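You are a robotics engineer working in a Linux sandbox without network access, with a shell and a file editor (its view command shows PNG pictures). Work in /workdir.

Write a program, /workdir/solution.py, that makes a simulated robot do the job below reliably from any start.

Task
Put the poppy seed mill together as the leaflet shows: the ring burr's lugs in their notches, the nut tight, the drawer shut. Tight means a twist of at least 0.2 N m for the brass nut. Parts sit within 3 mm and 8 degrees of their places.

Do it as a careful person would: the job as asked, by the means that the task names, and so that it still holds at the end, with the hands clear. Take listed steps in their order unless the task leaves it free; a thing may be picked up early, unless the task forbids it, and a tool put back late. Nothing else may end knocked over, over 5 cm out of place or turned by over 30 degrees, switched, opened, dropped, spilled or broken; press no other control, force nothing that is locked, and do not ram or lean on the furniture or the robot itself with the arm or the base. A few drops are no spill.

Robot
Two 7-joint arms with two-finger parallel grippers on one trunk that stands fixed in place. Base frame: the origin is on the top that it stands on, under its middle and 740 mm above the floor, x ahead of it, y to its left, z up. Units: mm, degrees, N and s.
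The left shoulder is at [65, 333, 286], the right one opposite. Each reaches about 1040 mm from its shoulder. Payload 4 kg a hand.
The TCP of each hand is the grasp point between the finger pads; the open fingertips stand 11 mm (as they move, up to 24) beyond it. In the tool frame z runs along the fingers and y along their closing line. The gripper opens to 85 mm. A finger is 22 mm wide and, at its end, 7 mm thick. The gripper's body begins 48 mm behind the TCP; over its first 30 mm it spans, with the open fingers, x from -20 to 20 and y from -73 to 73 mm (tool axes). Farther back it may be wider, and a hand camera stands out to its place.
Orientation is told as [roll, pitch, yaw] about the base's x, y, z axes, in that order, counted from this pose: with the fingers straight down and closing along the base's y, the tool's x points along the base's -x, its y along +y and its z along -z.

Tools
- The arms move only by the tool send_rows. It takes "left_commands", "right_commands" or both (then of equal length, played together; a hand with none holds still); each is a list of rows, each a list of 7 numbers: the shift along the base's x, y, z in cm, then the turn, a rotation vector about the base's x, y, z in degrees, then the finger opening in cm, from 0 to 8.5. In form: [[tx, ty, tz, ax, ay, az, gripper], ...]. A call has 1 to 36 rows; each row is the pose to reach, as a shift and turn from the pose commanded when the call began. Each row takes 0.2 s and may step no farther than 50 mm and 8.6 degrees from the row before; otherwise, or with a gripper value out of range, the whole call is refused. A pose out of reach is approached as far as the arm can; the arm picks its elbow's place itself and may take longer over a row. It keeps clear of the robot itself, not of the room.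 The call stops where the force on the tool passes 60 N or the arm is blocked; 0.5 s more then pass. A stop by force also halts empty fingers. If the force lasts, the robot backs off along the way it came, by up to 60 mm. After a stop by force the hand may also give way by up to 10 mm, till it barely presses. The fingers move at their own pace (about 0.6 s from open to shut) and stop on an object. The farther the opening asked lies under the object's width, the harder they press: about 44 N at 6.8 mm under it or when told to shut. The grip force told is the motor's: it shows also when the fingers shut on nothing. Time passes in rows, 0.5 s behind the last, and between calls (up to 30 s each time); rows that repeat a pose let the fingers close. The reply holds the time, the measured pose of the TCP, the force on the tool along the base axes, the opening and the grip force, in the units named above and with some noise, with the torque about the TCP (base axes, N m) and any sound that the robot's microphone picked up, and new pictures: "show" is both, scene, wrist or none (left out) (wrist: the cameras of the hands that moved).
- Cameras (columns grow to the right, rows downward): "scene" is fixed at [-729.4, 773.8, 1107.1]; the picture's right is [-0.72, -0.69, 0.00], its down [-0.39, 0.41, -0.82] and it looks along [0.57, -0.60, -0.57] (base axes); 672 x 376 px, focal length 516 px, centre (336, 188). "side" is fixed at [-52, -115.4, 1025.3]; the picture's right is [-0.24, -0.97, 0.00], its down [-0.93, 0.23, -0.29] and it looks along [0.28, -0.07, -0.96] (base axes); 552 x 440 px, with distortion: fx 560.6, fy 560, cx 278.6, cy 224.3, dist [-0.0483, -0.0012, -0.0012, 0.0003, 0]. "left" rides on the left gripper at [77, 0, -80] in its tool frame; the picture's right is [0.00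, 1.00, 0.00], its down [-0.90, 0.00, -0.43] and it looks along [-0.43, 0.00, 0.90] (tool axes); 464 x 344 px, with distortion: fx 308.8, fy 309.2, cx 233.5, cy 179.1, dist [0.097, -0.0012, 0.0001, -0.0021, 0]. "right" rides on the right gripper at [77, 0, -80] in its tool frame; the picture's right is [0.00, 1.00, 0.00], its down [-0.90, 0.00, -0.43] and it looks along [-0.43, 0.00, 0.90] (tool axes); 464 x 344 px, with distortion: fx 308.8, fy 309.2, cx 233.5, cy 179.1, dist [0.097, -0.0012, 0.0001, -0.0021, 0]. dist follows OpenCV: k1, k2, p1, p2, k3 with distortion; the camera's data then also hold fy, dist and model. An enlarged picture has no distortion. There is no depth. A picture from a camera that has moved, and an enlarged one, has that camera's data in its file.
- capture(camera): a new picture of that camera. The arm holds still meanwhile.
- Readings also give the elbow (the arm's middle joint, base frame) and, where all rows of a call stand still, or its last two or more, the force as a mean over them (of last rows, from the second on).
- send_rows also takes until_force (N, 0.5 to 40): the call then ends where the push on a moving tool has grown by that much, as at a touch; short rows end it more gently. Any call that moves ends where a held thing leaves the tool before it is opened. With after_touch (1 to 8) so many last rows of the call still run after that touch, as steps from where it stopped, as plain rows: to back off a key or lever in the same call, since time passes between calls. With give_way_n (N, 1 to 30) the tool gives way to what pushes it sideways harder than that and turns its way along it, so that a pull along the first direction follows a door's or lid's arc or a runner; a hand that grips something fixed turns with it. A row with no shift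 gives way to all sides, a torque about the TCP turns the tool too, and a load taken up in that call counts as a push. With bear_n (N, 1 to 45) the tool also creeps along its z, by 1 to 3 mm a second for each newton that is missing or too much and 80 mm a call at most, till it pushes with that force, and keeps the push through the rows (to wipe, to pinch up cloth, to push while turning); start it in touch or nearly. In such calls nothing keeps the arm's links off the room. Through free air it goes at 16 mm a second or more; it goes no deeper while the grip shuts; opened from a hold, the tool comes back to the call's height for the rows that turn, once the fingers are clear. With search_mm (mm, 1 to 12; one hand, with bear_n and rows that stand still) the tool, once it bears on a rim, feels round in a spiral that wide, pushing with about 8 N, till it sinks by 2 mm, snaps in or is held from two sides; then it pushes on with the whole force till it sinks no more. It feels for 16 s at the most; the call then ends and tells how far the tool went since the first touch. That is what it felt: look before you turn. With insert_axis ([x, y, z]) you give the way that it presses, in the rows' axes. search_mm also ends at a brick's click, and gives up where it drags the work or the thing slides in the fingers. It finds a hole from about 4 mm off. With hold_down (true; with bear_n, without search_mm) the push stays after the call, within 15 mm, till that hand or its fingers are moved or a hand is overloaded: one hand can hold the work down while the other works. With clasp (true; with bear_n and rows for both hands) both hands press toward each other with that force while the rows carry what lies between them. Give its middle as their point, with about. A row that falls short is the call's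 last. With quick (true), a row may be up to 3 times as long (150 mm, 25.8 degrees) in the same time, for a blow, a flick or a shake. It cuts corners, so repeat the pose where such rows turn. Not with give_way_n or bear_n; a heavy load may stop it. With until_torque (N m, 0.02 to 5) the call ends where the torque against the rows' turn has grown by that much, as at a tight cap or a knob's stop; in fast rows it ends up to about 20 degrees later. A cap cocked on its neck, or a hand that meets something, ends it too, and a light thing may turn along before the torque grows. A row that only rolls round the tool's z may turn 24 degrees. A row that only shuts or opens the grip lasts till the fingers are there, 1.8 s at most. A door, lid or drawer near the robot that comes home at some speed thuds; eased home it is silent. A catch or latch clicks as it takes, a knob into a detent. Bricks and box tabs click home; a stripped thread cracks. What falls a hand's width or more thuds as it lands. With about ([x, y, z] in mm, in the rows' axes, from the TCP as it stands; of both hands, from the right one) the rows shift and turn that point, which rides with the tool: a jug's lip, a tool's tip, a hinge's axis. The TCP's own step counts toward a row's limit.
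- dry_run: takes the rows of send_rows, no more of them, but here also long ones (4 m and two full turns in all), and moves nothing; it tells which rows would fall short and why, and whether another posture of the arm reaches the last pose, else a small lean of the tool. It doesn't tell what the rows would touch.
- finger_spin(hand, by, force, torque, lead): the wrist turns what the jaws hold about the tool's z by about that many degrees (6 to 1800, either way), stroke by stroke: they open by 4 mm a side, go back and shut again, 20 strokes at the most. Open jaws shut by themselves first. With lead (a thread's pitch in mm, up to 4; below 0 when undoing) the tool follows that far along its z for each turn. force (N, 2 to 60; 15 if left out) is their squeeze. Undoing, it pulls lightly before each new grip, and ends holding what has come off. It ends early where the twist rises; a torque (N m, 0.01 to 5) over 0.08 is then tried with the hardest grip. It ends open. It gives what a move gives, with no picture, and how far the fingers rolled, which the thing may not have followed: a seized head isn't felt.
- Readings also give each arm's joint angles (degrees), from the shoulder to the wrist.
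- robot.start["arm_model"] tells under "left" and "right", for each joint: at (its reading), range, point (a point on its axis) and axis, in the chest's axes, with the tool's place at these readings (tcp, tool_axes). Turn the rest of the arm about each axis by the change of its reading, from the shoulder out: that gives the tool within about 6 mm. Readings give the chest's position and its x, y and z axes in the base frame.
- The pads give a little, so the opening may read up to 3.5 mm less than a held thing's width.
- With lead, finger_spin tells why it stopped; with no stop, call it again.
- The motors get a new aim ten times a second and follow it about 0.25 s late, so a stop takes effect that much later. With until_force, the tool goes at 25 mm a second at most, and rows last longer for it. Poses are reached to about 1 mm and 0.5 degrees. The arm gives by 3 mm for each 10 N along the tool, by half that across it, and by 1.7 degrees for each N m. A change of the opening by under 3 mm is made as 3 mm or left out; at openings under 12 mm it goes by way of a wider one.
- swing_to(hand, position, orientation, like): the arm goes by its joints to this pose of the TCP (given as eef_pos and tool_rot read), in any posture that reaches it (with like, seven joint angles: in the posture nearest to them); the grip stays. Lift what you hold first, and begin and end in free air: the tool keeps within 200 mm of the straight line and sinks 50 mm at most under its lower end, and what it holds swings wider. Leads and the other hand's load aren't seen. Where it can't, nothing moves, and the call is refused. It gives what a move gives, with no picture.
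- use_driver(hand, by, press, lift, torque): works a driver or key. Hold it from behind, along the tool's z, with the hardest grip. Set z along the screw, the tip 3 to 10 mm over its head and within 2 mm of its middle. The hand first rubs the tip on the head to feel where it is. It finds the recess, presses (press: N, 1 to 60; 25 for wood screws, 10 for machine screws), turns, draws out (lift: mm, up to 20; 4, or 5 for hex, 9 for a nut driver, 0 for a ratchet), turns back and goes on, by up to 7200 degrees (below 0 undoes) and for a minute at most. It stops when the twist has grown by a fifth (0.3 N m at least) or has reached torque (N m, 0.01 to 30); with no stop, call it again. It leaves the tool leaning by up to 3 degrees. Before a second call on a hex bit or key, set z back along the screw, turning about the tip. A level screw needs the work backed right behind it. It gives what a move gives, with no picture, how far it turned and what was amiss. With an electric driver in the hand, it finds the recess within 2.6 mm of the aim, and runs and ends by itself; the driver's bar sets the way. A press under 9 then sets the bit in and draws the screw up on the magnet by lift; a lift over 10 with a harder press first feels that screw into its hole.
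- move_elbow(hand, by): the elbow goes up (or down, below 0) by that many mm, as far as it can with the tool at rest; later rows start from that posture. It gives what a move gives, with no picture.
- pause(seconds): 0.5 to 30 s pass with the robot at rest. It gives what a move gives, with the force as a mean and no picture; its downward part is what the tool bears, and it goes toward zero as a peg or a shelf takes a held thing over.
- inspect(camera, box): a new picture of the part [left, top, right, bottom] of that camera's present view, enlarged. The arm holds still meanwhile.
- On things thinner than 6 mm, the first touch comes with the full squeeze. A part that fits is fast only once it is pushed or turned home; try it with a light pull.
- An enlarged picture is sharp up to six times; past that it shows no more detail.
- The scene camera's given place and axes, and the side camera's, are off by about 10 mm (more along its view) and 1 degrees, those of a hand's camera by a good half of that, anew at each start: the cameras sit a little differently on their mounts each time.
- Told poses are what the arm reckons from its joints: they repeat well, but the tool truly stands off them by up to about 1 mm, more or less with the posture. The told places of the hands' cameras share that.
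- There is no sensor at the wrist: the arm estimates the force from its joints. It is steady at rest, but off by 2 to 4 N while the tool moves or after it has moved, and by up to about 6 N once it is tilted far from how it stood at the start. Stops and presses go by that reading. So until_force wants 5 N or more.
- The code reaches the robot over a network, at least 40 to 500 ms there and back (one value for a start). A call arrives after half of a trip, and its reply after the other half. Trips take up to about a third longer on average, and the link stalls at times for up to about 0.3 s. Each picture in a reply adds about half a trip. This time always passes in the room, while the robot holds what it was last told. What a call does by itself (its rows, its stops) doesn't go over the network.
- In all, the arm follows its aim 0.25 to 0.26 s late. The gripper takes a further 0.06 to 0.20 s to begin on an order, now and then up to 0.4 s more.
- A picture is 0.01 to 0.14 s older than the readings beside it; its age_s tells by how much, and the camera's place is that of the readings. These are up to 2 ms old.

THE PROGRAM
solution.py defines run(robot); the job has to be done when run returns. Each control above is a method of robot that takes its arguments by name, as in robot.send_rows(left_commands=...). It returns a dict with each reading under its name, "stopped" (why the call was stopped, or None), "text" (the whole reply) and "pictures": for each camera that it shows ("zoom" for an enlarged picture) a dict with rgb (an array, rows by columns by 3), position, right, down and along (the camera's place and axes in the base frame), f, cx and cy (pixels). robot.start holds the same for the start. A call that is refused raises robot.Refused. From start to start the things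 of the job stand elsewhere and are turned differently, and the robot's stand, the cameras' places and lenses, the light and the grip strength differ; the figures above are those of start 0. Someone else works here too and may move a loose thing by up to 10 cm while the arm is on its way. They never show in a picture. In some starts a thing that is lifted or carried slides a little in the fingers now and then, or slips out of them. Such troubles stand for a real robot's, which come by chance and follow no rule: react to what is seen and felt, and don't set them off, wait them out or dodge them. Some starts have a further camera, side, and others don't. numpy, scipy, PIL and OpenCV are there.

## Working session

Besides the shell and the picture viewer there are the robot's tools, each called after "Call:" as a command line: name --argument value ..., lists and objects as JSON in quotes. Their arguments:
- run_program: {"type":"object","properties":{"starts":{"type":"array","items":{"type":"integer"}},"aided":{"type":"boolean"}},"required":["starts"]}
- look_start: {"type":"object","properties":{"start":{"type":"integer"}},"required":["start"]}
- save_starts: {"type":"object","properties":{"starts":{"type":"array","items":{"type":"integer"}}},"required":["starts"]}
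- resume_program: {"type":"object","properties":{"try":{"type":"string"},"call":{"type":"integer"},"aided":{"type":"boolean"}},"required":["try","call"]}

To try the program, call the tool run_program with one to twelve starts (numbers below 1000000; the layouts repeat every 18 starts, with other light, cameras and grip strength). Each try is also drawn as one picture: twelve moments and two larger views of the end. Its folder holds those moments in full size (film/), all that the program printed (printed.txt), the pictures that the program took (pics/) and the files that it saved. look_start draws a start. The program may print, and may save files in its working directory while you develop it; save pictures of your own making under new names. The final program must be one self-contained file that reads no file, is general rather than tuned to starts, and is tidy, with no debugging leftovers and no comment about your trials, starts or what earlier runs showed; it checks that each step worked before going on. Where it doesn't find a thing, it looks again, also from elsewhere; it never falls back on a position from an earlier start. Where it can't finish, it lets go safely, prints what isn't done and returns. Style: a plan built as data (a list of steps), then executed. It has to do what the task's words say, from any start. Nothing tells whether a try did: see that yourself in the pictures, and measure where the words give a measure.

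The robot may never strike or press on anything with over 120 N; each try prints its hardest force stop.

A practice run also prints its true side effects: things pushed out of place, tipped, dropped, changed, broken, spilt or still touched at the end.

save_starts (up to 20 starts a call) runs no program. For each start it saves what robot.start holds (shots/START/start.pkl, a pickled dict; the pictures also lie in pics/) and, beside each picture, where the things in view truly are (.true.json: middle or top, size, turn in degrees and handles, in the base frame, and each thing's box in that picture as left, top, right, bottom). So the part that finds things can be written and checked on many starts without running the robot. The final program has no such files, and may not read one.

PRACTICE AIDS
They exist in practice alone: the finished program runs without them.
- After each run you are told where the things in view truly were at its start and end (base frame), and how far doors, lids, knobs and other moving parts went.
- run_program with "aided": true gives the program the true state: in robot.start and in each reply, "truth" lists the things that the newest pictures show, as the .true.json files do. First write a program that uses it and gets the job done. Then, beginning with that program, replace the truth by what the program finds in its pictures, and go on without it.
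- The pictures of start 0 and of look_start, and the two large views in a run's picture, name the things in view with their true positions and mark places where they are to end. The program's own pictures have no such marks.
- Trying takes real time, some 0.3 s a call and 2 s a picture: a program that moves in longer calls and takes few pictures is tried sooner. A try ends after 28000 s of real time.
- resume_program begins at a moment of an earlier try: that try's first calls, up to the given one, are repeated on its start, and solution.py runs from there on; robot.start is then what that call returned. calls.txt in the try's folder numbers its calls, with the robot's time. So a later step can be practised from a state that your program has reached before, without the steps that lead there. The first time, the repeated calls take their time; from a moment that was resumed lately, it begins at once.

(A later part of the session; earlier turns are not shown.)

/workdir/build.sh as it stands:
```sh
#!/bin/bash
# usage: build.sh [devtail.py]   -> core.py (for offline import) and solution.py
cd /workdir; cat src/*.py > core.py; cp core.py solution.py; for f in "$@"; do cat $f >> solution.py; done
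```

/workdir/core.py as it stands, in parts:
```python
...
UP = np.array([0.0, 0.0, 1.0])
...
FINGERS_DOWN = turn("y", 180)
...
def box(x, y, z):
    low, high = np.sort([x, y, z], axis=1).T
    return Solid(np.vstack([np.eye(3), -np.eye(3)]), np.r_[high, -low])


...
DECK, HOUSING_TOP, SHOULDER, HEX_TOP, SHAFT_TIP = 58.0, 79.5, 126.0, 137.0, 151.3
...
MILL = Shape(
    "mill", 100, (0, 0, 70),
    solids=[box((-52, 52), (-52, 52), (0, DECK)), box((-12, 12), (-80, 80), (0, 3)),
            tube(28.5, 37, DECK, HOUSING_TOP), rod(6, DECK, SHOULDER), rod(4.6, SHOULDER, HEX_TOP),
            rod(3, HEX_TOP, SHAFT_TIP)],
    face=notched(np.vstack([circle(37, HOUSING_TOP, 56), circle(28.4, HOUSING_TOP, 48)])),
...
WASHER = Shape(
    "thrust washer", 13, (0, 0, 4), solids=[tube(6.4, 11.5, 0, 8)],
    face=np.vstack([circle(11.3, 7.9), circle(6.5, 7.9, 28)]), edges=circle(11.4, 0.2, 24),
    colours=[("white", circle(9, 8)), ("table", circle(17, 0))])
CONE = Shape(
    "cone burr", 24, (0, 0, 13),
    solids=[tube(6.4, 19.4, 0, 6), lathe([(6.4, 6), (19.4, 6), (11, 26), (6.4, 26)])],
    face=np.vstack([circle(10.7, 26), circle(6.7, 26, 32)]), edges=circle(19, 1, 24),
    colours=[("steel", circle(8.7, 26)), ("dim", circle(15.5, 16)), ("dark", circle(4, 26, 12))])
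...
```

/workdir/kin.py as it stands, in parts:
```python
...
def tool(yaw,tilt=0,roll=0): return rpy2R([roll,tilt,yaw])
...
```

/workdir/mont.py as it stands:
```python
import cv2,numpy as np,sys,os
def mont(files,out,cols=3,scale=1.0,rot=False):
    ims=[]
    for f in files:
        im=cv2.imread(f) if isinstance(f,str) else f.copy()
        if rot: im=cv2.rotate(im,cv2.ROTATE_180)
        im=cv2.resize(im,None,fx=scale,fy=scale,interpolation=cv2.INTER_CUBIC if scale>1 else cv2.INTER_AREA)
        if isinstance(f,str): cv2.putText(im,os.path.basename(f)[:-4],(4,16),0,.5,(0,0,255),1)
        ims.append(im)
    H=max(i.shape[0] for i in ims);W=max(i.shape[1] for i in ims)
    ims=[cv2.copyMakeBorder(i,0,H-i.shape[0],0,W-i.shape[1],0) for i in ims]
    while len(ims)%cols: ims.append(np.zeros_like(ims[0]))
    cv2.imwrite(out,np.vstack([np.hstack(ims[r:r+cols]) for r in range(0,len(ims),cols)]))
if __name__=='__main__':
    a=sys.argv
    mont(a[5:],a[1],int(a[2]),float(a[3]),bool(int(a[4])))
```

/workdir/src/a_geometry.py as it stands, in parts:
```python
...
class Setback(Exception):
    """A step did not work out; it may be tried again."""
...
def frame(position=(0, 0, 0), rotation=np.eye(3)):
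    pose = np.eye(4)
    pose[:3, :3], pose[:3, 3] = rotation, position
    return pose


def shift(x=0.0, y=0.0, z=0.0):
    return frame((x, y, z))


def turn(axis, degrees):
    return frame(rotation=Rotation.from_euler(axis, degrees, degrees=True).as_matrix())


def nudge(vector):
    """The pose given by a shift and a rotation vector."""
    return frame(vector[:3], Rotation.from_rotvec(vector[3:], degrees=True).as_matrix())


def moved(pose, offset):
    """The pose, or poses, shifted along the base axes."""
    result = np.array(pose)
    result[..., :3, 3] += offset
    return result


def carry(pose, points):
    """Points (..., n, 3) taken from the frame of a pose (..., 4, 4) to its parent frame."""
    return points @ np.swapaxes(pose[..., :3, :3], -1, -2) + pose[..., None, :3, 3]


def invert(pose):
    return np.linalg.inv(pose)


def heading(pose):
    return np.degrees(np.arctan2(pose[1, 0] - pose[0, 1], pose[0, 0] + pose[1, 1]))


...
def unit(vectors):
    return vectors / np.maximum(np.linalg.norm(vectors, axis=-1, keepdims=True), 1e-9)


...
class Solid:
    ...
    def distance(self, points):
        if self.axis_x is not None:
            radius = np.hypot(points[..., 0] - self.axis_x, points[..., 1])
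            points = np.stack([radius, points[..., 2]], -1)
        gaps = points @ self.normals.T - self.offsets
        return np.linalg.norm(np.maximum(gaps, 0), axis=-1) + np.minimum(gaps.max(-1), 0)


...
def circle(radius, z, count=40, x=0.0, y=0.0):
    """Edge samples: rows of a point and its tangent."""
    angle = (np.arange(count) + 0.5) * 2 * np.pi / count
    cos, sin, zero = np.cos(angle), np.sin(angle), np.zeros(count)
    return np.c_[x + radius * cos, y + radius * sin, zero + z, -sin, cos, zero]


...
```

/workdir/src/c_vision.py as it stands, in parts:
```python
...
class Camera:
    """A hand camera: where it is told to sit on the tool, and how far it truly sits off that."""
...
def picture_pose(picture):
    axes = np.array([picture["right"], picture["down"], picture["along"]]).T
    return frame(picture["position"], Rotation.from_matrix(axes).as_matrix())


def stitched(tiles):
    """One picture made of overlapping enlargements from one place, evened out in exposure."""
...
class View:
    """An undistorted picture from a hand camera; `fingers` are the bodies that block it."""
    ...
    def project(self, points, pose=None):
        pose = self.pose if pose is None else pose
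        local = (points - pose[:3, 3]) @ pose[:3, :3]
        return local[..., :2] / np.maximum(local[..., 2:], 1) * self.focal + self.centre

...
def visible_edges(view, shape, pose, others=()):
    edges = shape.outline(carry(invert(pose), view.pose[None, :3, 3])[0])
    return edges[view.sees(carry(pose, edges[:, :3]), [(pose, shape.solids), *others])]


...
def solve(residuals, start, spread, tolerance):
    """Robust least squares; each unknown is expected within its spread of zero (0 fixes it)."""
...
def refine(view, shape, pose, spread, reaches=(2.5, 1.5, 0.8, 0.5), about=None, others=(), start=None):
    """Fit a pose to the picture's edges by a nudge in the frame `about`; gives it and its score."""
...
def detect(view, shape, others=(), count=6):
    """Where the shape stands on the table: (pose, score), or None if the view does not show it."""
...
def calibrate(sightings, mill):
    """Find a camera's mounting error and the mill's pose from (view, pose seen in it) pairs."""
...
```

View /workdir/start0/pics/000_side.png

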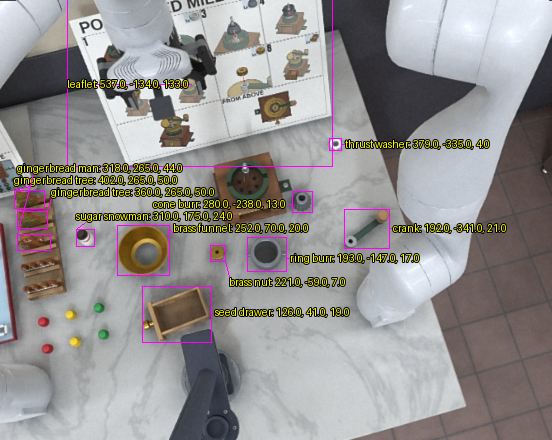

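```bash
cd /workdir && cat > src/d_arm.py <<'EOF'


# -------------------------------------------------------------------------------------- arms

WIDE_OPEN = 85.0


def fingertips(opening):
    """How far the fingertips stand beyond the TCP; they swing on 57 mm links."""
    return 24.2 - 57.15 + np.sqrt(57.15 ** 2 - (opening / 2 - 6) ** 2)


def finger_solids(opening):
    tip, gap = fingertips(opening), opening / 2
    return [solid for side in (-1, 1) for solid in (
        box((-11.5, 11.5), (side * gap, side * (gap + 9)), (tip - 16, tip + 0.5)),
        box((-13, 13), (side * gap, side * (gap + 15)), (tip - 38, tip - 16)),
        box((-20, 20), (side * gap, side * (gap + 28)), (tip - 70, tip - 38)))]


class Chain:
    """An arm's kinematics, with its elbow kept up in the plane of shoulder and wrist."""
    FREE = [0, 1, 3, 4, 5, 6]

    def __init__(self, model, chest):
        self.rest, self.limits = np.array(model["at"]), np.array(model["range"])
        self.axes, self.points = unit(np.array(model["axis"])), np.array(model["point"]) + chest
        self.tool = frame(np.array(model["tcp"]) + chest, np.array(model["tool_axes"]).T)

    def forward(self, joints):
        """The tool's poses, and each joint's point and axis, for joint angles (n, 7)."""
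        links, points, axes = np.tile(np.eye(4), (len(joints), 1, 1)), [], []
        for angle, point, axis in zip(np.radians(joints - self.rest).T, self.points, self.axes):
            points.append(links[:, :3, :3] @ point + links[:, :3, 3])
            axes.append(links[:, :3, :3] @ axis)
            links[:, :3, :3] = links[:, :3, :3] @ Rotation.from_rotvec(angle[:, None] * axis).as_matrix()
            links[:, :3, 3] = points[-1] - links[:, :3, :3] @ point
        return links @ self.tool, np.stack(points, 1), np.stack(axes, 1)

    def inverse(self, poses):
        """Joint angles for tool poses, and how far within their limits (below 0: out of reach)."""
        wrist = poses[:, :3, 3] - 310 * poses[:, :3, 2] - self.points[0]
        joints = np.tile([0, 25, 0, 90, 0, 65, 0.0], (len(poses), 1))
        joints[:, 0] = self.axes[0, 2] * np.degrees(np.arctan2(wrist[:, 1], wrist[:, 0]))
        twist = (invert(self.forward(joints)[0]) @ poses).transpose(1, 2, 0)
        joints[:, 6] = heading(twist) * np.sign(self.axes[6] @ self.tool[:3, 2])
        for _ in range(14):
            tools, points, axes = self.forward(joints)
            turns = Rotation.from_matrix(poses[:, :3, :3] @ tools[:, :3, :3].transpose(0, 2, 1))
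            error = np.hstack([(poses - tools)[:, :3, 3] / 300, turns.as_rotvec()])
            slopes = np.dstack([np.cross(axes, tools[:, None, :3, 3] - points) / 300, axes])[:, self.FREE]
            step = np.linalg.solve(slopes @ slopes.transpose(0, 2, 1) + 1e-3 * np.eye(6),
                                   slopes @ error[..., None])[..., 0]
            joints[:, self.FREE] += np.degrees(step / np.maximum(1, 2 * np.abs(step).max(1, keepdims=True)))
            joints[:, 3] = joints[:, 3].clip(5, 170)
        joints = (joints + 180) % 360 - 180
        margin = np.minimum(joints - self.limits[:, 0], self.limits[:, 1] - joints).min(1)
        return joints, np.where(np.linalg.norm(error, axis=1) < 3e-3, margin, -99)


class Arm:
    """One arm with its gripper and camera."""

    def __init__(self, robot, side):
        self.robot, self.side = robot, side
        self.chain = Chain(robot.start["arm_model"][side], np.array(robot.start["chest position"]))
        self.read(robot.start)
        self.opening, self.lens = min(self.width, WIDE_OPEN), robot.start["pictures"][side]
        self.camera = Camera(invert(self.pose) @ picture_pose(self.lens))

    def read(self, reply):
        rotation = Rotation.from_euler("xyz", reply[f"{self.side}_tool_rot"], degrees=True)
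        self.pose = frame(reply[f"{self.side}_eef_pos"], rotation.as_matrix()) @ FINGERS_DOWN
        self.joints = np.array(reply[f"{self.side}_joint angles"])
        self.force = np.array(reply[f"{self.side}_contact_force"])
        self.width = reply[f"{self.side}_grip_width"]
        return reply

    def swing(self, pose):
        """Go to a pose in free air, by the joints."""
        joints, margin = self.chain.inverse(pose[None])
        if margin[0] < 0:
            raise Setback(f"the {self.side} arm cannot reach {pose[:3, 3].round()}")
        angles = Rotation.from_matrix((pose @ FINGERS_DOWN)[:3, :3]).as_euler("xyz", degrees=True)
        reply = self.read(self.robot.swing_to(hand=self.side, position=pose[:3, 3].tolist(),
                                              orientation=angles.tolist(), like=joints[0].tolist()))
        if reply["stopped"]:
            raise Setback(f"the {self.side} arm was stopped: {reply['stopped']}")

    def send(self, steps, **options):
        """Run rows given as shifts in mm and turns; gives why they were stopped, if they were."""
        rows = [[*(step[:3] / 10).tolist(), *step[3:].tolist(), self.opening / 10]
                for step in np.asarray(steps, float)]
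        return self.read(self.robot.send_rows(**{f"{self.side}_commands": rows}, **options))["stopped"]

    def move(self, offset, spin=(0, 0, 0), pace=25.0, **options):
        """Shift and turn the tool in a straight line, by at most `pace` mm a row."""
        count = int(max(min(np.linalg.norm(offset) / pace, 34), np.linalg.norm(spin) / 6)) + 1
        return self.send(np.outer(np.arange(1, count + 1) / count, np.r_[offset, spin]), **options)

    def go(self, pose, pace=25.0, **options):
        spin = Rotation.from_matrix(pose[:3, :3] @ self.pose[:3, :3].T).as_rotvec(degrees=True)
        return self.move((pose - self.pose)[:3, 3], spin, pace, **options)

    def settle(self, pose):
        """Go to a pose in free air, and take up what the arm falls short of it."""
        for _ in range(3):
            if self.go(pose):
                raise Setback(f"the {self.side} arm met something")
            if np.abs(pose - self.pose)[:3, 3].max() < 0.25:
                return

    def grip(self, opening):
        self.opening = float(np.clip(opening, 0, WIDE_OPEN))
        self.send(np.zeros((2, 6)))

    def view(self, picture):
        return View(picture, self.camera, [(self.pose, finger_solids(self.width))])

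    def enlarge(self, corners):
        return self.robot.inspect(camera=self.side, box=[float(c) for c in corners])["pictures"]["zoom"]

    def look(self, point, radius):
        """An enlarged view of what lies within a radius of a point."""
        eye = self.pose @ self.camera.on_tool @ nudge(self.camera.error)
        x, y, z = carry(invert(eye), point[None])[0]
        size = np.array(self.lens["rgb"].shape[1::-1])
        half = size * np.clip(self.lens["f"] * radius / z / size[1], 1 / 12, 1 / 2)
        middle = np.array([self.lens["cx"], self.lens["cy"]]) + self.lens["f"] * np.array([x, y]) / z
        middle = np.clip(middle, half, size - half)
        return self.view(self.enlarge([*(middle - half), *(middle + half)]))

    def look_round(self):
        """The camera's whole view at twice its resolution."""
        size = np.array(self.lens["rgb"].shape[1::-1])
        tile = size // 2 + 6
        corners = [(size - tile) * [i, j] for j in (0, 1) for i in (0, 1)]
        return self.view(stitched([self.enlarge([*corner, *(corner + tile)]) for corner in corners]))

    def eye_on(self, point, yaw, tilt, distance):
        """The tool pose at which the camera looks at a point from a distance."""
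        pose = turn("z", yaw) @ turn("y", tilt) @ FINGERS_DOWN
        return moved(pose, point - carry(pose @ self.camera.on_tool, np.array([[0, 0, distance]]))[0])
EOF
cat > dev_util.py <<'EOF'


# ---- dev helpers
import pickle, json
np.set_printoptions(precision=2, suppress=True, linewidth=200)
def overlay(view, items, name, others=()):
    im = cv2.resize(np.clip(view.rgb, 0, 255).astype(np.uint8)[:, :, ::-1], None, fx=2, fy=2, interpolation=cv2.INTER_CUBIC) if view.rgb.shape[1] < 600 else np.clip(view.rgb, 0, 255).astype(np.uint8)[:, :, ::-1].copy()
    k = 2 if view.rgb.shape[1] < 600 else 1
    for shape, pose in items:
        e = visible_edges(view, shape, pose, others)
        for u, v in view.project(carry(pose, e[:, :3])):
            cv2.circle(im, (int((u + .5) * k * 16 - 8), int((v + .5) * k * 16 - 8)), 20, (0, 0, 255), -1, cv2.LINE_AA, 4)
    cv2.imwrite(name + '.jpg', im, [cv2.IMWRITE_JPEG_QUALITY, 90])
def keep(view, name):
    pickle.dump(dict(rgb=np.clip(view.rgb, 0, 255).astype(np.uint8), focal=view.focal, centre=view.centre, told=view.told, error=view.camera.error.copy(), cal=view.camera.calibrated, tool=view.fingers[0][0], width=2 * abs(view.fingers[0][1][3].offsets[4])), open(name + '.pkl', 'wb'))
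def load(name):
    d = pickle.load(open(name, 'rb')); v = View.__new__(View)
    v.rgb = d['rgb'].astype(np.float32); v.focal = d['focal']; v.centre = d['centre']; v.told = d['told']; v.camera = Camera(None, d['error'], d['cal']); v.fingers = [(d['tool'], finger_solids(d['width']))]
    return v
def pv(p):
    return np.r_[p[:3, 3], Rotation.from_matrix(p[:3, :3]).as_euler('xyz', degrees=True)].round(2).tolist()
class Spy:
    """wraps robot: remembers last reply, logs stops and sounds"""
    def __init__(s, robot, first=None):
        s._r = robot; s.start = dict(robot.start); s.Refused = robot.Refused; s.last = robot.start; s.n = 0; s.truth = {}
        if 'arm_model' not in s.start:
            s.start = pickle.load(open(first, 'rb'))
        s._t(robot.start)
    def _t(s, rep):
        t = rep.get('truth')
        if t:
            for x in (t['things'] if isinstance(t, dict) else t): s.truth[x['name']] = x
    def __getattr__(s, name):
        def call(**kw):
            rep = getattr(s._r, name)(**kw); s.n += 1; s._t(rep)
            if 'time_s' in rep:
                s.last = rep
                ex = [l for l in rep['text'].split('\n') if not l.split(':')[0].startswith(('left_', 'right_', 'chest', 'time', 'truth')) and 'joints allow' not in l]
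                if ex: print('    #%d' % s.n, name, ' | '.join(ex)[:400])
            return rep
        return call
    def st(s, h, tag=''):
        r = s.last
        print(tag, '#%d' % s.n, r['time_s'], r[h + '_eef_pos'], r[h + '_tool_rot'], 'F', r[h + '_contact_force'], 'T', r[h + '_wrist_torque'], 'w', r[h + '_grip_width'], r[h + '_finger_force'])
EOF
cat > m1.py <<'EOF'
def tool_at(p, yaw, tilt=0): return moved(turn('z', yaw) @ turn('y', tilt) @ FINGERS_DOWN, p)
def run(robot):
    robot = Spy(robot); print(str(robot.start.get('truth'))[:200])
    L, R = Arm(robot, 'left'), Arm(robot, 'right')
    L.swing(tool_at((300, 570, 400), 180))
    mill = shift(419, -145); sight = []
    for k, (yaw, tilt, dist) in enumerate([(-90, 15, 260), (-170, 15, 330), (150, 0, 240), (80, 10, 250)]):
        R.swing(R.eye_on(mill[:3, 3] + 80 * UP, yaw, tilt, dist)); R.send(np.zeros((1, 6)))
        v = R.look(mill[:3, 3] + 80 * UP, 85); keep(v, f'cal{k}')
        p, s = detect(v, MILL)
        if abs(heading(p)) > 90: p = p @ turn('z', 180)
        print(pv(p), s); sight.append((v, p))
    mill, e = calibrate(sight, mill); R.camera.calibrated = True
    print(pv(mill), e, R.camera.error)
    for k, (v, _) in enumerate(sight): overlay(v, [(MILL, mill)], f'cal{k}')
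    pickle.dump((mill, R.camera.error), open('state.pkl', 'wb'))
    for sh, guess, w, low in ((WASHER, (223, -205), 23, 1.5), (CONE, (311, -215), 38.8, 1.5)):
        R.grip(w + 14)
        R.swing(tool_at((*guess, 110), -90)); R.send(np.zeros((1, 6)))
        v = R.look(np.r_[guess, 5], 45); keep(v, sh.name[:3] + '0')
        p, s = detect(v, sh); print(sh.name, pv(p), s); overlay(v, [(sh, p)], sh.name[:3] + '0')
        g = tool_at(p[:3, 3] + UP * (low + fingertips(w)), -90)
        R.settle(moved(g, 25 * UP)); R.go(g, until_force=8); robot.st('right', 'down')
        held = invert(R.pose) @ p
        R.grip(0); robot.st('right', 'grip')
        R.move(60 * UP); robot.st('right', 'up')
        R.go(moved(R.pose, UP * (200 - R.pose[2, 3])))
        R.swing(tool_at(mill[:3, 3] + 200 * UP, -90)); R.settle(tool_at(mill[:3, 3] + UP * (SHAFT_TIP + 8 + fingertips(w)), -90))
        v = R.look((R.pose @ held)[:3, 3], sh.size + 10); keep(v, sh.name[:3] + '1')
        p, s = refine(v, sh, R.pose @ held, [3, 3, 3, 3, 3, 0]); print('in hand', pv(invert(R.pose @ held) @ p), s); overlay(v, [(sh, p)], sh.name[:3] + '1')
        held = invert(R.pose) @ p
        v = R.look(mill[:3, 3] + 85 * UP, 75); keep(v, sh.name[:3] + '2')
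        m, s = refine(v, MILL, mill, [2, 2, 1, 0, 0, 1], others=[(p, sh.solids)]); print('mill', pv(invert(mill) @ m), s); overlay(v, [(MILL, m)], sh.name[:3] + '2', [(p, sh.solids)])
        R.settle(moved(R.pose, np.r_[(m - p)[:2, 3], 0])); robot.st('right', 'over')
        R.move(UP * (86 + fingertips(w) - R.pose[2, 3]), pace=3, until_force=7); robot.st('right', 'in')
        R.grip(w + 8); robot.st('right', 'open')
        R.go(moved(R.pose, UP * (200 - R.pose[2, 3])))
        v = R.look(mill[:3, 3] + 85 * UP, 60); keep(v, sh.name[:3] + '3'); overlay(v, [], sh.name[:3] + '3')
        print(robot.truth.get(sh.name))
EOF
./build.sh dev_util.py m1.py && python3 -c "import solution"
```

```text
(no output)
```

Call:
run_program --starts '[7]' --aided true

```text
start 7: the program ran to its end; ended at 93 s after 59 calls; force stops 0; side effects: none; picture: runs/008_start7/film.png
truly, at the start (base frame, mm): thrust washer middle [223.0, -205.0, 4.0], turned -66.0 degrees; cone burr middle [311.0, -215.0, 13.0], turned -96.0 degrees; ring burr middle [401.0, -306.0, 17.0], turned -49.0 degrees; brass funnel middle [392.0, 66.0, 20.0], turned -69.0 degrees; crank middle [227.0, -286.0, 21.0], turned -109.0 degrees; seed drawer middle [207.0, -33.0, 19.0], turned 138.0 degrees; brass nut middle [142.0, -211.0, 7.0], turned -143.0 degrees; leaflet middle [625.0, -125.0, 133.0], turned -91.0 degrees; sugar snowman middle [410.0, 175.0, 24.0], turned -90.0 degrees; gingerbread tree middle [502.0, 265.0, 50.0], turned -90.0 degrees
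truly, at the end (base frame, mm): thrust washer middle [223.0, -205.0, 4.0], turned -66.0 degrees; cone burr middle [316.0, -212.0, 13.0], turned -102.0 degrees; ring burr middle [401.0, -306.0, 17.0], turned -49.0 degrees; brass funnel middle [392.0, 66.0, 20.0], turned -69.0 degrees; crank middle [227.0, -286.0, 21.0], turned -109.0 degrees; seed drawer middle [207.0, -33.0, 19.0], turned 138.0 degrees; brass nut middle [142.0, -211.0, 7.0], turned -143.0 degrees; leaflet middle [625.0, -125.0, 133.0], turned -91.0 degrees; sugar snowman middle [410.0, 175.0, 24.0], turned -90.0 degrees; green gumdrop middle [275.0, 176.0, 9.0], turned -90.0 degrees; iced cake board middle [370.0, 465.0, 11.0], turned -90.0 degrees; green gumdrop middle [225.0, 176.0, 9.0], turned -90.0 degrees; gingerbread man middle [418.0, 265.0, 44.0], turned -90.0 degrees; gingerbread tree middle [460.0, 265.0, 50.0], turned -90.0 degrees; yellow gumdrop middle [275.0, 228.0, 9.0], turned -90.0 degrees; gingerbread tree middle [502.0, 265.0, 50.0], turned -90.0 degrees
send_rows right hand out of reach, approached as far as the arm can: row 1 (row 1: joint 4 at its end (1 is at the shoulder); short by 12.0 mm and 0.0 degrees)
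down #21 54.0 [224.5, -204.0, 81.7] [-0.3, -0.3, -90.1] F [-0.8, 0.0, 0.9] T [-0.18, -0.17, 0.08] w 37.6 0.0
grip #22 55.4 [224.5, -204.0, 81.7] [-0.3, -0.3, -90.1] F [-0.9, 0.0, 0.9] T [-0.17, -0.19, 0.08] w 0.0 18.2
up #23 56.6 [224.9, -203.6, 141.0] [-0.1, -0.3, -90.1] F [1.4, -1.3, -0.4] T [0.08, 0.3, 0.01] w 0.0 18.5
in hand [0.31, 1.27, 2.52, -1.11, -0.1, 0.0] 0.0852638615594785
mill [0.17, -0.6, -0.76, 0.0, 0.0, 0.14] 0.8117331224236892
over #31 66.8 [420.9, -143.8, 183.0] [-0.1, 0.0, -90.0] F [-0.5, 0.3, 1.1] T [0.06, -0.09, 0.17] w 0.0 19.2
    #32 send_rows stopped in row 5 (right hand): the force on the tool changed by as much as was asked; the commanded pose now lies on the row's line, as far along as the tool got
in #32 68.3 [419.9, -144.7, 177.5] [-0.1, 0.0, -90.0] F [-0.2, -0.2, 2.1] T [0.04, 0.06, 0.18] w 0.0 18.5
open #33 69.6 [420.8, -144.1, 177.3] [-0.1, 0.0, -90.0] F [0.0, -0.7, 2.0] T [0.25, -0.06, 0.16] w 30.8 0.1
{'name': 'thrust washer', 'centre': [223.0, -205.0, 4.0], 'size': [23.0, 23.0, 8.0], 'yaw': -66.0, 'tilt': 0, 'foot_top_z': [0.0, 8.0]}
cone burr [310.6, -215.02, -0.0, 0.0, 0.0, 0.0] 0.8047809324916417
down #43 79.0 [311.1, -215.6, 23.2] [0.1, -0.4, -90.0] F [0.1, -0.1, 0.9] T [-0.26, 0.03, -0.05] w 52.7 0.0
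grip #44 80.2 [311.0, -215.6, 23.5] [0.1, -0.4, -90.0] F [-0.4, -0.5, 1.3] T [-0.1, 0.13, -0.15] w 38.3 22.9
    #45 send_rows stopped in row 3 (right hand): the held thing left the tool; the commanded pose is now the measured one
up #45 81.6 [311.1, -215.7, 84.3] [0.2, -0.4, -90.1] F [0.6, -0.9, 1.3] T [0.2, -0.03, 0.03] w 0.0 12.2
in hand [-0.0, 0.0, 0.0, 0.0, 0.0, 0.0] 0.0
mill [0.2, -0.66, -0.73, 0.0, 0.0, 0.04] 0.7997253299250763
over #55 89.6 [419.1, -145.7, 183.2] [0.7, -0.1, -90.0] F [0.6, -0.6, 1.3] T [0.07, 0.01, -0.09] w 0.0 12.6
    #56 send_rows stopped in row 5 (right hand): the force on the tool changed by as much as was asked; the commanded pose now lies on the row's line, as far along as the tool got
in #56 91.1 [419.8, -145.7, 177.2] [0.6, -0.1, -90.1] F [-0.4, -1.1, 2.6] T [0.09, -0.03, -0.06] w 0.0 12.4
open #57 92.5 [419.2, -145.8, 177.1] [0.7, -0.1, -90.1] F [0.7, -0.4, 0.6] T [-0.02, 0.25, 0.07] w 46.8 0.0
{'name': 'cone burr', 'centre': [316.0, -212.0, 13.0], 'size': [39.0, 39.0, 26.0], 'yaw': -102.0, 'tilt': 0, 'foot_top_z': [0.0, 26.0]}
```

```bash
cd /workdir && head -12 runs/008_start7/printed.txt; cd runs/008_start7; python3 ../../mont.py ../../v/a.png 3 0.6 0 cal0.jpg cal1.jpg cal2.jpg cal3.jpg con0.jpg thr2.jpg; sed -n 40,48p calls.txt | cut -c1-300
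```

```text
[{'name': 'thrust washer', 'centre': [223.0, -205.0, 4.0], 'size': [23.0, 23.0, 8.0], 'yaw': -66.0, 'tilt': 0, 'foot_top_z': [0.0, 8.0]}, {'name': 'cone burr', 'centre': [311.0, -215.0, 13.0], 'size':
[416.51, -137.13, 4.41, 0.0, 0.0, 0.55] 0.7989502152276853
[426.33, -140.42, 5.16, 0.0, 0.0, 0.4] 0.8195595502719144
[426.73, -145.83, 1.41, 0.0, 0.0, 0.62] 0.7201842812435411
[420.38, -151.91, 2.93, 0.0, 0.0, 0.38] 0.7807792768659537
[419.11, -144.34, 0.87, 0.0, 0.0, -0.03] 0.1766582037281116 [ 2.28  4.93  4.38 -0.33  0.05  0.41]
thrust washer [222.47, -205.77, -0.01, 0.0, 0.0, 0.0] 0.9324820276207239
    #18 send_rows right hand out of reach, approached as far as the arm can: row 1 (row 1: joint 4 at its end (1 is at the shoulder); short by 6.0 mm and 0.0 degrees)
    #19 send_rows right hand out of reach, approached as far as the arm can: row 1 (row 1: joint 4 at its end (1 is at the shoulder); short by 20.0 mm and 0.0 degrees)
    #20 send_rows right hand out of reach, approached as far as the arm can: row 1 (row 1: joint 4 at its end (1 is at the shoulder); short by 19.0 mm and 0.0 degrees)
    #21 send_rows right hand out of reach, approached as far as the arm can: row 1 (row 1: joint 4 at its end (1 is at the shoulder); short by 12.0 mm and 0.0 degrees)
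down #21 54.0 [224.5, -204.0, 81.7] [-0.3, -0.3, -90.1] F [-0.8, 0.0, 0.9] T [-0.18, -0.17, 0.08] w 37.6 0.0
40 76.0 s send_rows
41 76.7 s send_rows
42 77.5 s send_rows
43 79.0 s send_rows
44 80.2 s send_rows
45 81.6 s send_rows
46 83.1 s send_rows
47 84.8 s swing_to
48 85.5 s send_rows
```

View /workdir/v/a.png

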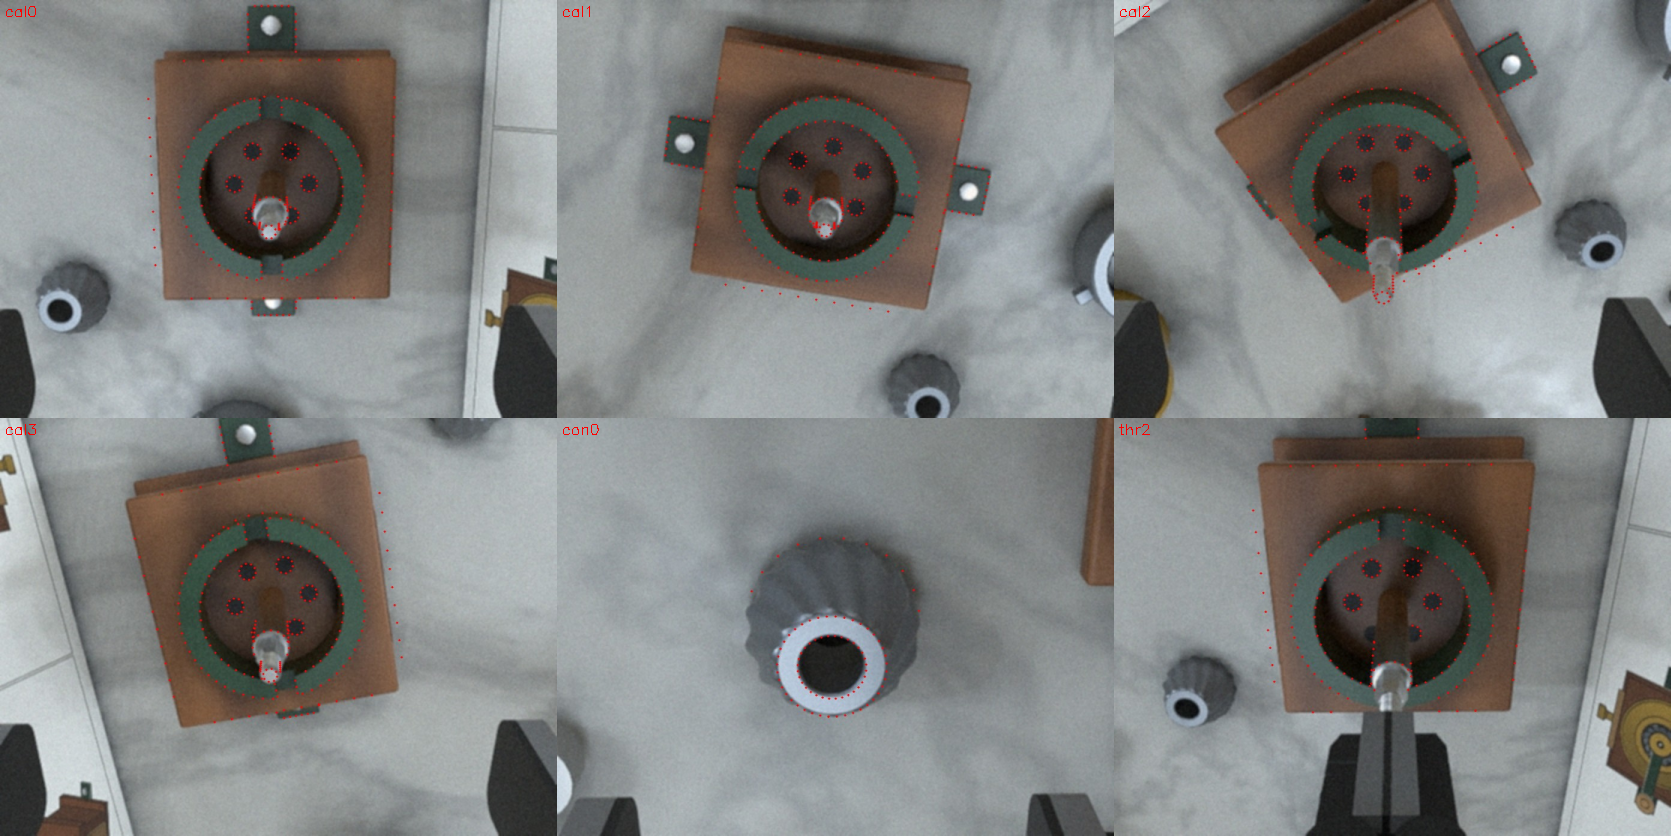

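```bash
cd /workdir/runs/005_start7; python3 ../../mont.py ../../v/a.png 3 1.3 1 cone0.png cone3.png crank0.png crank3.png drawer1.png drawer2.png; ls ../006_start7 ../004_start6 | grep png | tr '\n' ' '
```

```text
cone0_right.png cone0z_zoom.png cone1_right.png cone1z_zoom.png crank0_right.png crank0z_zoom.png crank1_right.png crank1z_zoom.png drawer0_right.png drawer0z_zoom.png drawer1_right.png drawer1z_zoom.png drawer2_right.png drawer2z_zoom.png film.png funnel0_right.png funnel0z_zoom.png funnel1_right.png funnel1z_zoom.png m0_right.png m0z_zoom.png m1_right.png m1b_right.png m1bz_zoom.png m1z_zoom.png m2_right.png m2b_right.png m2bz_zoom.png m2z_zoom.png m3_right.png m3b_right.png m3bz_zoom.png m3z_zoom.png nut0_right.png nut0z_zoom.png nut1_right.png nut1z_zoom.png ring0_right.png ring0z_zoom.png ring1_right.png ring1z_zoom.png washer_right.png washerz_zoom.png film.png g0.png g1.png g2.png op0.png op1.png post0.png post1.png post2.png post3.png post4.png 
```

View /workdir/v/a.png

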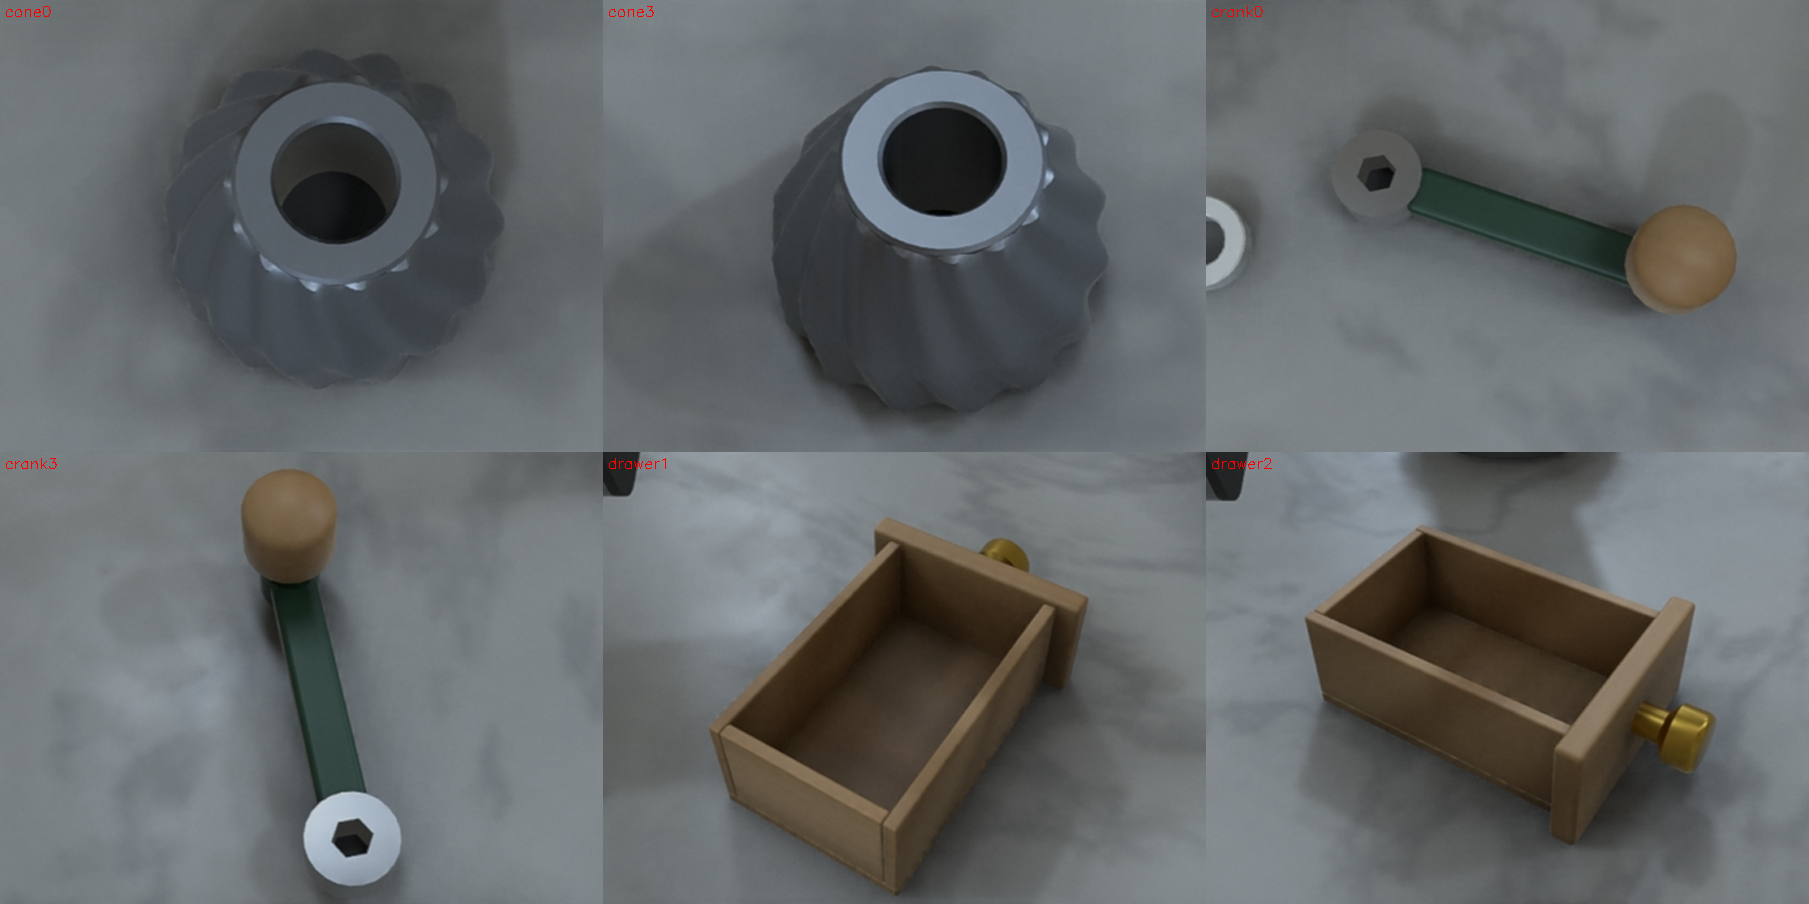

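```bash
cd /workdir && cat >> dev_util.py <<'EOF'
def tool_at(p, yaw, tilt=0): return moved(turn('z', yaw) @ turn('y', tilt) @ FINGERS_DOWN, p)
def resume(robot, s):
    now = robot.start
    robot = Spy(robot, f'/workdir/shots/{s}/start.pkl')
    L, R = Arm(robot, 'left'), Arm(robot, 'right')
    if 'left_eef_pos' not in now: now = robot.pause(seconds=.5)
    for a in (L, R): a.read(now); a.opening = min(85, a.width)
    return robot, L, R
EOF
cat > m2.py <<'EOF'
def run(robot):
    robot, L, R = resume(robot, 7)
    R.camera.error = np.array([1.87,4.51,6.32,-.37,.13,.38]); R.camera.calibrated = True
    c = np.array([310.6, -215.0, 0])
    R.go(tool_at(c + 150 * UP, -90)); 
    R.swing(R.eye_on(c + 13 * UP, -90, 85, 200)) if False else None
    for low, w, cmd in ((22.5, 22, 0), (19, 24, 0), (12, 30, 0), (6, 35, 0), (1, 38.8, 35.5), (1, 38.8, 0)):
        R.grip(52); R.settle(tool_at(c + 110 * UP, -90))
        v = R.look(c + 13 * UP, 45); p, s = detect(v, CONE); c = p[:3, 3] * [1, 1, 0]; print('== cone', c, low)
        g = tool_at(c + UP * (low + fingertips(w)), -90)
        R.settle(moved(g, 25 * UP)); R.settle(g)
        R.grip(cmd); robot.st('right', 'grip'); R.send(np.zeros((3, 6))); robot.st('right', 'grip')
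        R.move(8 * UP, pace=2); robot.st('right', 'up')
        v = R.look(c + 20 * UP, 35); overlay(v, [], f'c{low}_{cmd}')
        R.send(np.zeros((15, 6))); robot.st('right', 'wait')
        if R.width > 10: R.move(-7.5 * UP, pace=2)
EOF
./build.sh dev_util.py m2.py
```

```text
(no output)
```

Call:
resume_program --try "008_start7" --call 42 --aided true

```text
start 7: the program crashed; ended at 78 s after 0 calls; force stops 0; side effects: none; picture: runs/009_start7/film.png
truly, at the start (base frame, mm): thrust washer middle [223.0, -205.0, 4.0], turned -66.0 degrees; cone burr middle [311.0, -215.0, 13.0], turned -96.0 degrees; ring burr middle [401.0, -306.0, 17.0], turned -49.0 degrees; brass funnel middle [392.0, 66.0, 20.0], turned -69.0 degrees; crank middle [227.0, -286.0, 21.0], turned -109.0 degrees; seed drawer middle [207.0, -33.0, 19.0], turned 138.0 degrees; brass nut middle [142.0, -211.0, 7.0], turned -143.0 degrees; leaflet middle [625.0, -125.0, 133.0], turned -91.0 degrees; sugar snowman middle [410.0, 175.0, 24.0], turned -90.0 degrees; gingerbread tree middle [502.0, 265.0, 50.0], turned -90.0 degrees
truly, at the end (base frame, mm): thrust washer middle [223.0, -205.0, 4.0], turned -66.0 degrees; cone burr middle [311.0, -215.0, 13.0], turned -96.0 degrees; ring burr middle [401.0, -306.0, 17.0], turned -49.0 degrees; brass funnel middle [392.0, 66.0, 20.0], turned -69.0 degrees; crank middle [227.0, -286.0, 21.0], turned -109.0 degrees; seed drawer middle [207.0, -33.0, 19.0], turned 138.0 degrees; brass nut middle [142.0, -211.0, 7.0], turned -143.0 degrees; leaflet middle [625.0, -125.0, 133.0], turned -91.0 degrees; green gumdrop middle [275.0, 176.0, 9.0], turned -90.0 degrees; green gumdrop middle [225.0, 176.0, 9.0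], turned -90.0 degrees; sugar snowman middle [410.0, 175.0, 24.0], turned -90.0 degrees; iced cake board middle [370.0, 465.0, 11.0], turned -90.0 degrees; yellow gumdrop middle [275.0, 228.0, 9.0], turned -90.0 degrees
Traceback (most recent call last):
  File "solution.py", line 782, in run
    robot, L, R = resume(robot, 7)
                  ~~~~~~^^^^^^^^^^
  File "solution.py", line 777, in resume
    L, R = Arm(robot, 'left'), Arm(robot, 'right')
           ~~~^^^^^^^^^^^^^^^
  File "solution.py", line 653, in __init__
    self.opening, self.lens = min(self.width, WIDE_OPEN), robot.start["pictures"][side]
                                                          ~~~~~~~~~~~~~~~~~~~~~~~^^^^^^
KeyError: 'left'
```

```bash
cd /workdir && sed -i "s/if 'arm_model' not in s.start:/if first and 'left' not in s.start.get('pictures', {}):/" dev_util.py && ./build.sh dev_util.py m2.py
```

```text
(no output)
```

Call:
resume_program --try "008_start7" --call 42 --aided true

```text
start 7: the program ran to its end; ended at 185 s after 100 calls; force stops 0; side effects: mill cone is still touched; picture: runs/010_start7/film.png
truly, at the start (base frame, mm): thrust washer middle [223.0, -205.0, 4.0], turned -66.0 degrees; cone burr middle [311.0, -215.0, 13.0], turned -96.0 degrees; ring burr middle [401.0, -306.0, 17.0], turned -49.0 degrees; brass funnel middle [392.0, 66.0, 20.0], turned -69.0 degrees; crank middle [227.0, -286.0, 21.0], turned -109.0 degrees; seed drawer middle [207.0, -33.0, 19.0], turned 138.0 degrees; brass nut middle [142.0, -211.0, 7.0], turned -143.0 degrees; leaflet middle [625.0, -125.0, 133.0], turned -91.0 degrees; sugar snowman middle [410.0, 175.0, 24.0], turned -90.0 degrees; gingerbread tree middle [502.0, 265.0, 50.0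], turned -90.0 degrees
truly, at the end (base frame, mm): thrust washer middle [223.0, -205.0, 4.0], turned -66.0 degrees; cone burr middle [289.0, -214.0, 14.0], turned -105.0 degrees; ring burr middle [401.0, -306.0, 17.0], turned -49.0 degrees; brass funnel middle [392.0, 66.0, 20.0], turned -69.0 degrees; crank middle [227.0, -286.0, 21.0], turned -109.0 degrees; seed drawer middle [207.0, -33.0, 19.0], turned 138.0 degrees; brass nut middle [142.0, -211.0, 7.0], turned -143.0 degrees; leaflet middle [625.0, -125.0, 133.0], turned -91.0 degrees; green gumdrop middle [275.0, 176.0, 9.0], turned -90.0 degrees; green gumdrop middle [225.0, 176.0, 9.0], turned -90.0 degrees; gingerbread wall middle [414.0, 705.0, 40.0], turned -90.0 degrees; sugar snowman middle [410.0, 175.0, 24.0], turned -90.0 degrees; gingerbread roof middle [265.0, 672.0, 10.0], turned -90.0 degrees; iced cake board middle [370.0, 465.0, 11.0], turned -90.0 degrees; biscuit rack middle [435.0, 705.0, 10.0], turned -90.0 degrees; yellow gumdrop middle [275.0, 228.0, 9.0], turned -90.0 degrees
] T [0.22, -0.02, -0.14] w 0.0 12.0
== cone [ 309.88 -214.27   -0.  ] 19
grip #29 105.2 [310.4, -214.1, 45.9] [0.2, 0.1, -90.2] F [-0.3, -1.6, 8.9] T [0.02, -0.06, -0.04] w 24.5 22.6
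grip #30 106.3 [310.4, -214.1, 45.9] [0.2, 0.1, -90.2] F [-0.3, -1.5, 8.9] T [0.0, -0.05, -0.04] w 24.5 22.3
    #31 send_rows stopped in row 5 (right hand): the held thing left the tool; the commanded pose is now the measured one
up #31 107.7 [310.7, -213.6, 50.4] [0.2, 0.1, -90.2] F [0.5, -1.0, 0.2] T [0.28, 0.14, 0.05] w 0.0 17.4
wait #33 111.3 [310.7, -213.6, 50.3] [0.2, 0.1, -90.2] F [0.0, -1.0, -0.5] T [-0.03, -0.03, 0.05] w 0.0 17.8
== cone [ 308.32 -214.03   -0.  ] 12
grip #45 121.6 [307.8, -214.4, 37.3] [0.1, -0.1, -90.1] F [0.9, -1.4, 5.5] T [0.11, 0.42, 0.16] w 31.7 22.7
grip #46 122.7 [307.8, -214.4, 37.3] [0.1, -0.1, -90.1] F [0.8, -1.5, 5.7] T [0.12, 0.42, 0.18] w 31.7 22.7
up #47 124.3 [308.5, -214.2, 44.8] [0.2, -0.1, -90.1] F [0.4, -0.3, 6.2] T [0.04, 0.14, 0.16] w 25.2 23.1
wait #49 127.9 [308.5, -214.2, 44.8] [0.2, -0.1, -90.1] F [0.4, -0.4, 6.3] T [0.05, 0.15, 0.15] w 25.2 22.8
== cone [ 286.97 -214.62   -0.  ] 6
grip #62 141.2 [287.1, -213.9, 28.6] [0.4, 0.1, -90.2] F [0.7, 0.1, 1.8] T [-0.15, 0.1, 0.14] w 37.6 22.9
grip #63 142.4 [287.1, -213.9, 28.6] [0.4, 0.1, -90.2] F [0.7, 0.1, 1.6] T [-0.15, 0.11, 0.13] w 37.6 22.4
up #64 143.9 [286.9, -214.2, 36.9] [0.5, 0.1, -90.2] F [-0.6, 0.4, 0.3] T [0.1, -0.11, 0.02] w 37.6 23.0
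wait #66 147.6 [286.9, -214.1, 36.7] [0.5, 0.1, -90.2] F [-0.7, 0.4, 0.3] T [0.11, -0.12, 0.03] w 37.6 23.0
== cone [ 288.16 -214.44   -0.  ] 1
grip #79 159.6 [287.7, -214.1, 23.4] [-0.2, -0.1, -90.1] F [1.4, -1.0, 0.1] T [0.06, 0.13, 0.13] w 37.6 17.6
grip #80 160.8 [287.7, -214.1, 23.4] [-0.2, -0.1, -90.1] F [1.5, -1.0, 0.1] T [0.05, 0.13, 0.13] w 37.6 18.4
up #81 162.3 [288.5, -213.9, 31.2] [-0.1, -0.1, -90.1] F [0.4, -0.7, -1.2] T [-0.1, -0.02, -0.09] w 37.6 18.1
wait #83 166.0 [288.3, -214.0, 31.1] [-0.2, -0.1, -90.1] F [0.4, -0.7, -1.2] T [-0.1, -0.02, -0.09] w 37.6 18.1
== cone [ 288.48 -214.19   -0.  ] 1
grip #95 177.2 [288.4, -215.1, 23.2] [0.1, 0.1, -90.0] F [1.4, -0.2, 0.3] T [-0.17, 0.18, 0.04] w 37.6 22.2
grip #96 178.4 [288.4, -215.1, 23.2] [0.0, 0.1, -90.0] F [1.3, -0.2, 0.2] T [-0.18, 0.18, 0.04] w 37.6 22.7
up #97 179.9 [288.5, -214.7, 31.6] [0.0, 0.1, -90.1] F [0.0, -0.6, -1.5] T [0.02, -0.08, -0.06] w 37.6 22.6
wait #99 183.6 [288.4, -214.6, 31.6] [0.0, 0.1, -90.0] F [0.2, -0.5, -1.5] T [0.0, 0.04, -0.04] w 37.6 22.5
```

```bash
cd /workdir; head -8 runs/010_start7/printed.txt; cd runs/010_start7; python3 ../../mont.py ../../v/a.png 3 0.6 1 c22.5_0.jpg c12_0.jpg c6_0.jpg c1_0.jpg; ls pics | head -30 | tr '\n' ' '
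```

```text
== cone [ 310.58 -214.86   -0.  ] 22.5
grip #13 89.0 [311.0, -215.4, 48.2] [0.0, -0.2, -90.1] F [-0.1, -0.6, 5.3] T [-0.14, 0.24, 0.06] w 22.9 22.2
grip #14 90.1 [311.0, -215.4, 48.2] [0.0, -0.2, -90.1] F [-0.1, -0.6, 5.3] T [-0.14, 0.24, 0.06] w 22.9 23.1
    #15 send_rows stopped in row 3 (right hand): the held thing left the tool; the commanded pose is now the measured one
up #15 90.9 [310.8, -215.3, 50.0] [-0.1, -0.2, -90.1] F [-0.9, -1.4, 2.2] T [0.24, -0.03, -0.14] w 0.0 12.6
wait #17 94.6 [310.8, -215.2, 50.0] [0.0, -0.2, -90.1] F [-0.7, -1.4, 1.8] T [0.22, -0.02, -0.14] w 0.0 12.0
== cone [ 309.88 -214.27   -0.  ] 19
grip #29 105.2 [310.4, -214.1, 45.9] [0.2, 0.1, -90.2] F [-0.3, -1.6, 8.9] T [0.02, -0.06, -0.04] w 24.5 22.6
060_zoom.json 060_zoom.png 071_zoom.json 071_zoom.png 078_zoom.json 078_zoom.png 090_zoom.json 090_zoom.png 097_zoom.json 097_zoom.png 109_zoom.json 109_zoom.png 117_zoom.json 117_zoom.png 128_zoom.json 128_zoom.png 136_zoom.json 136_zoom.png 147_zoom.json 147_zoom.png 154_zoom.json 154_zoom.png 165_zoom.json 165_zoom.png 
```

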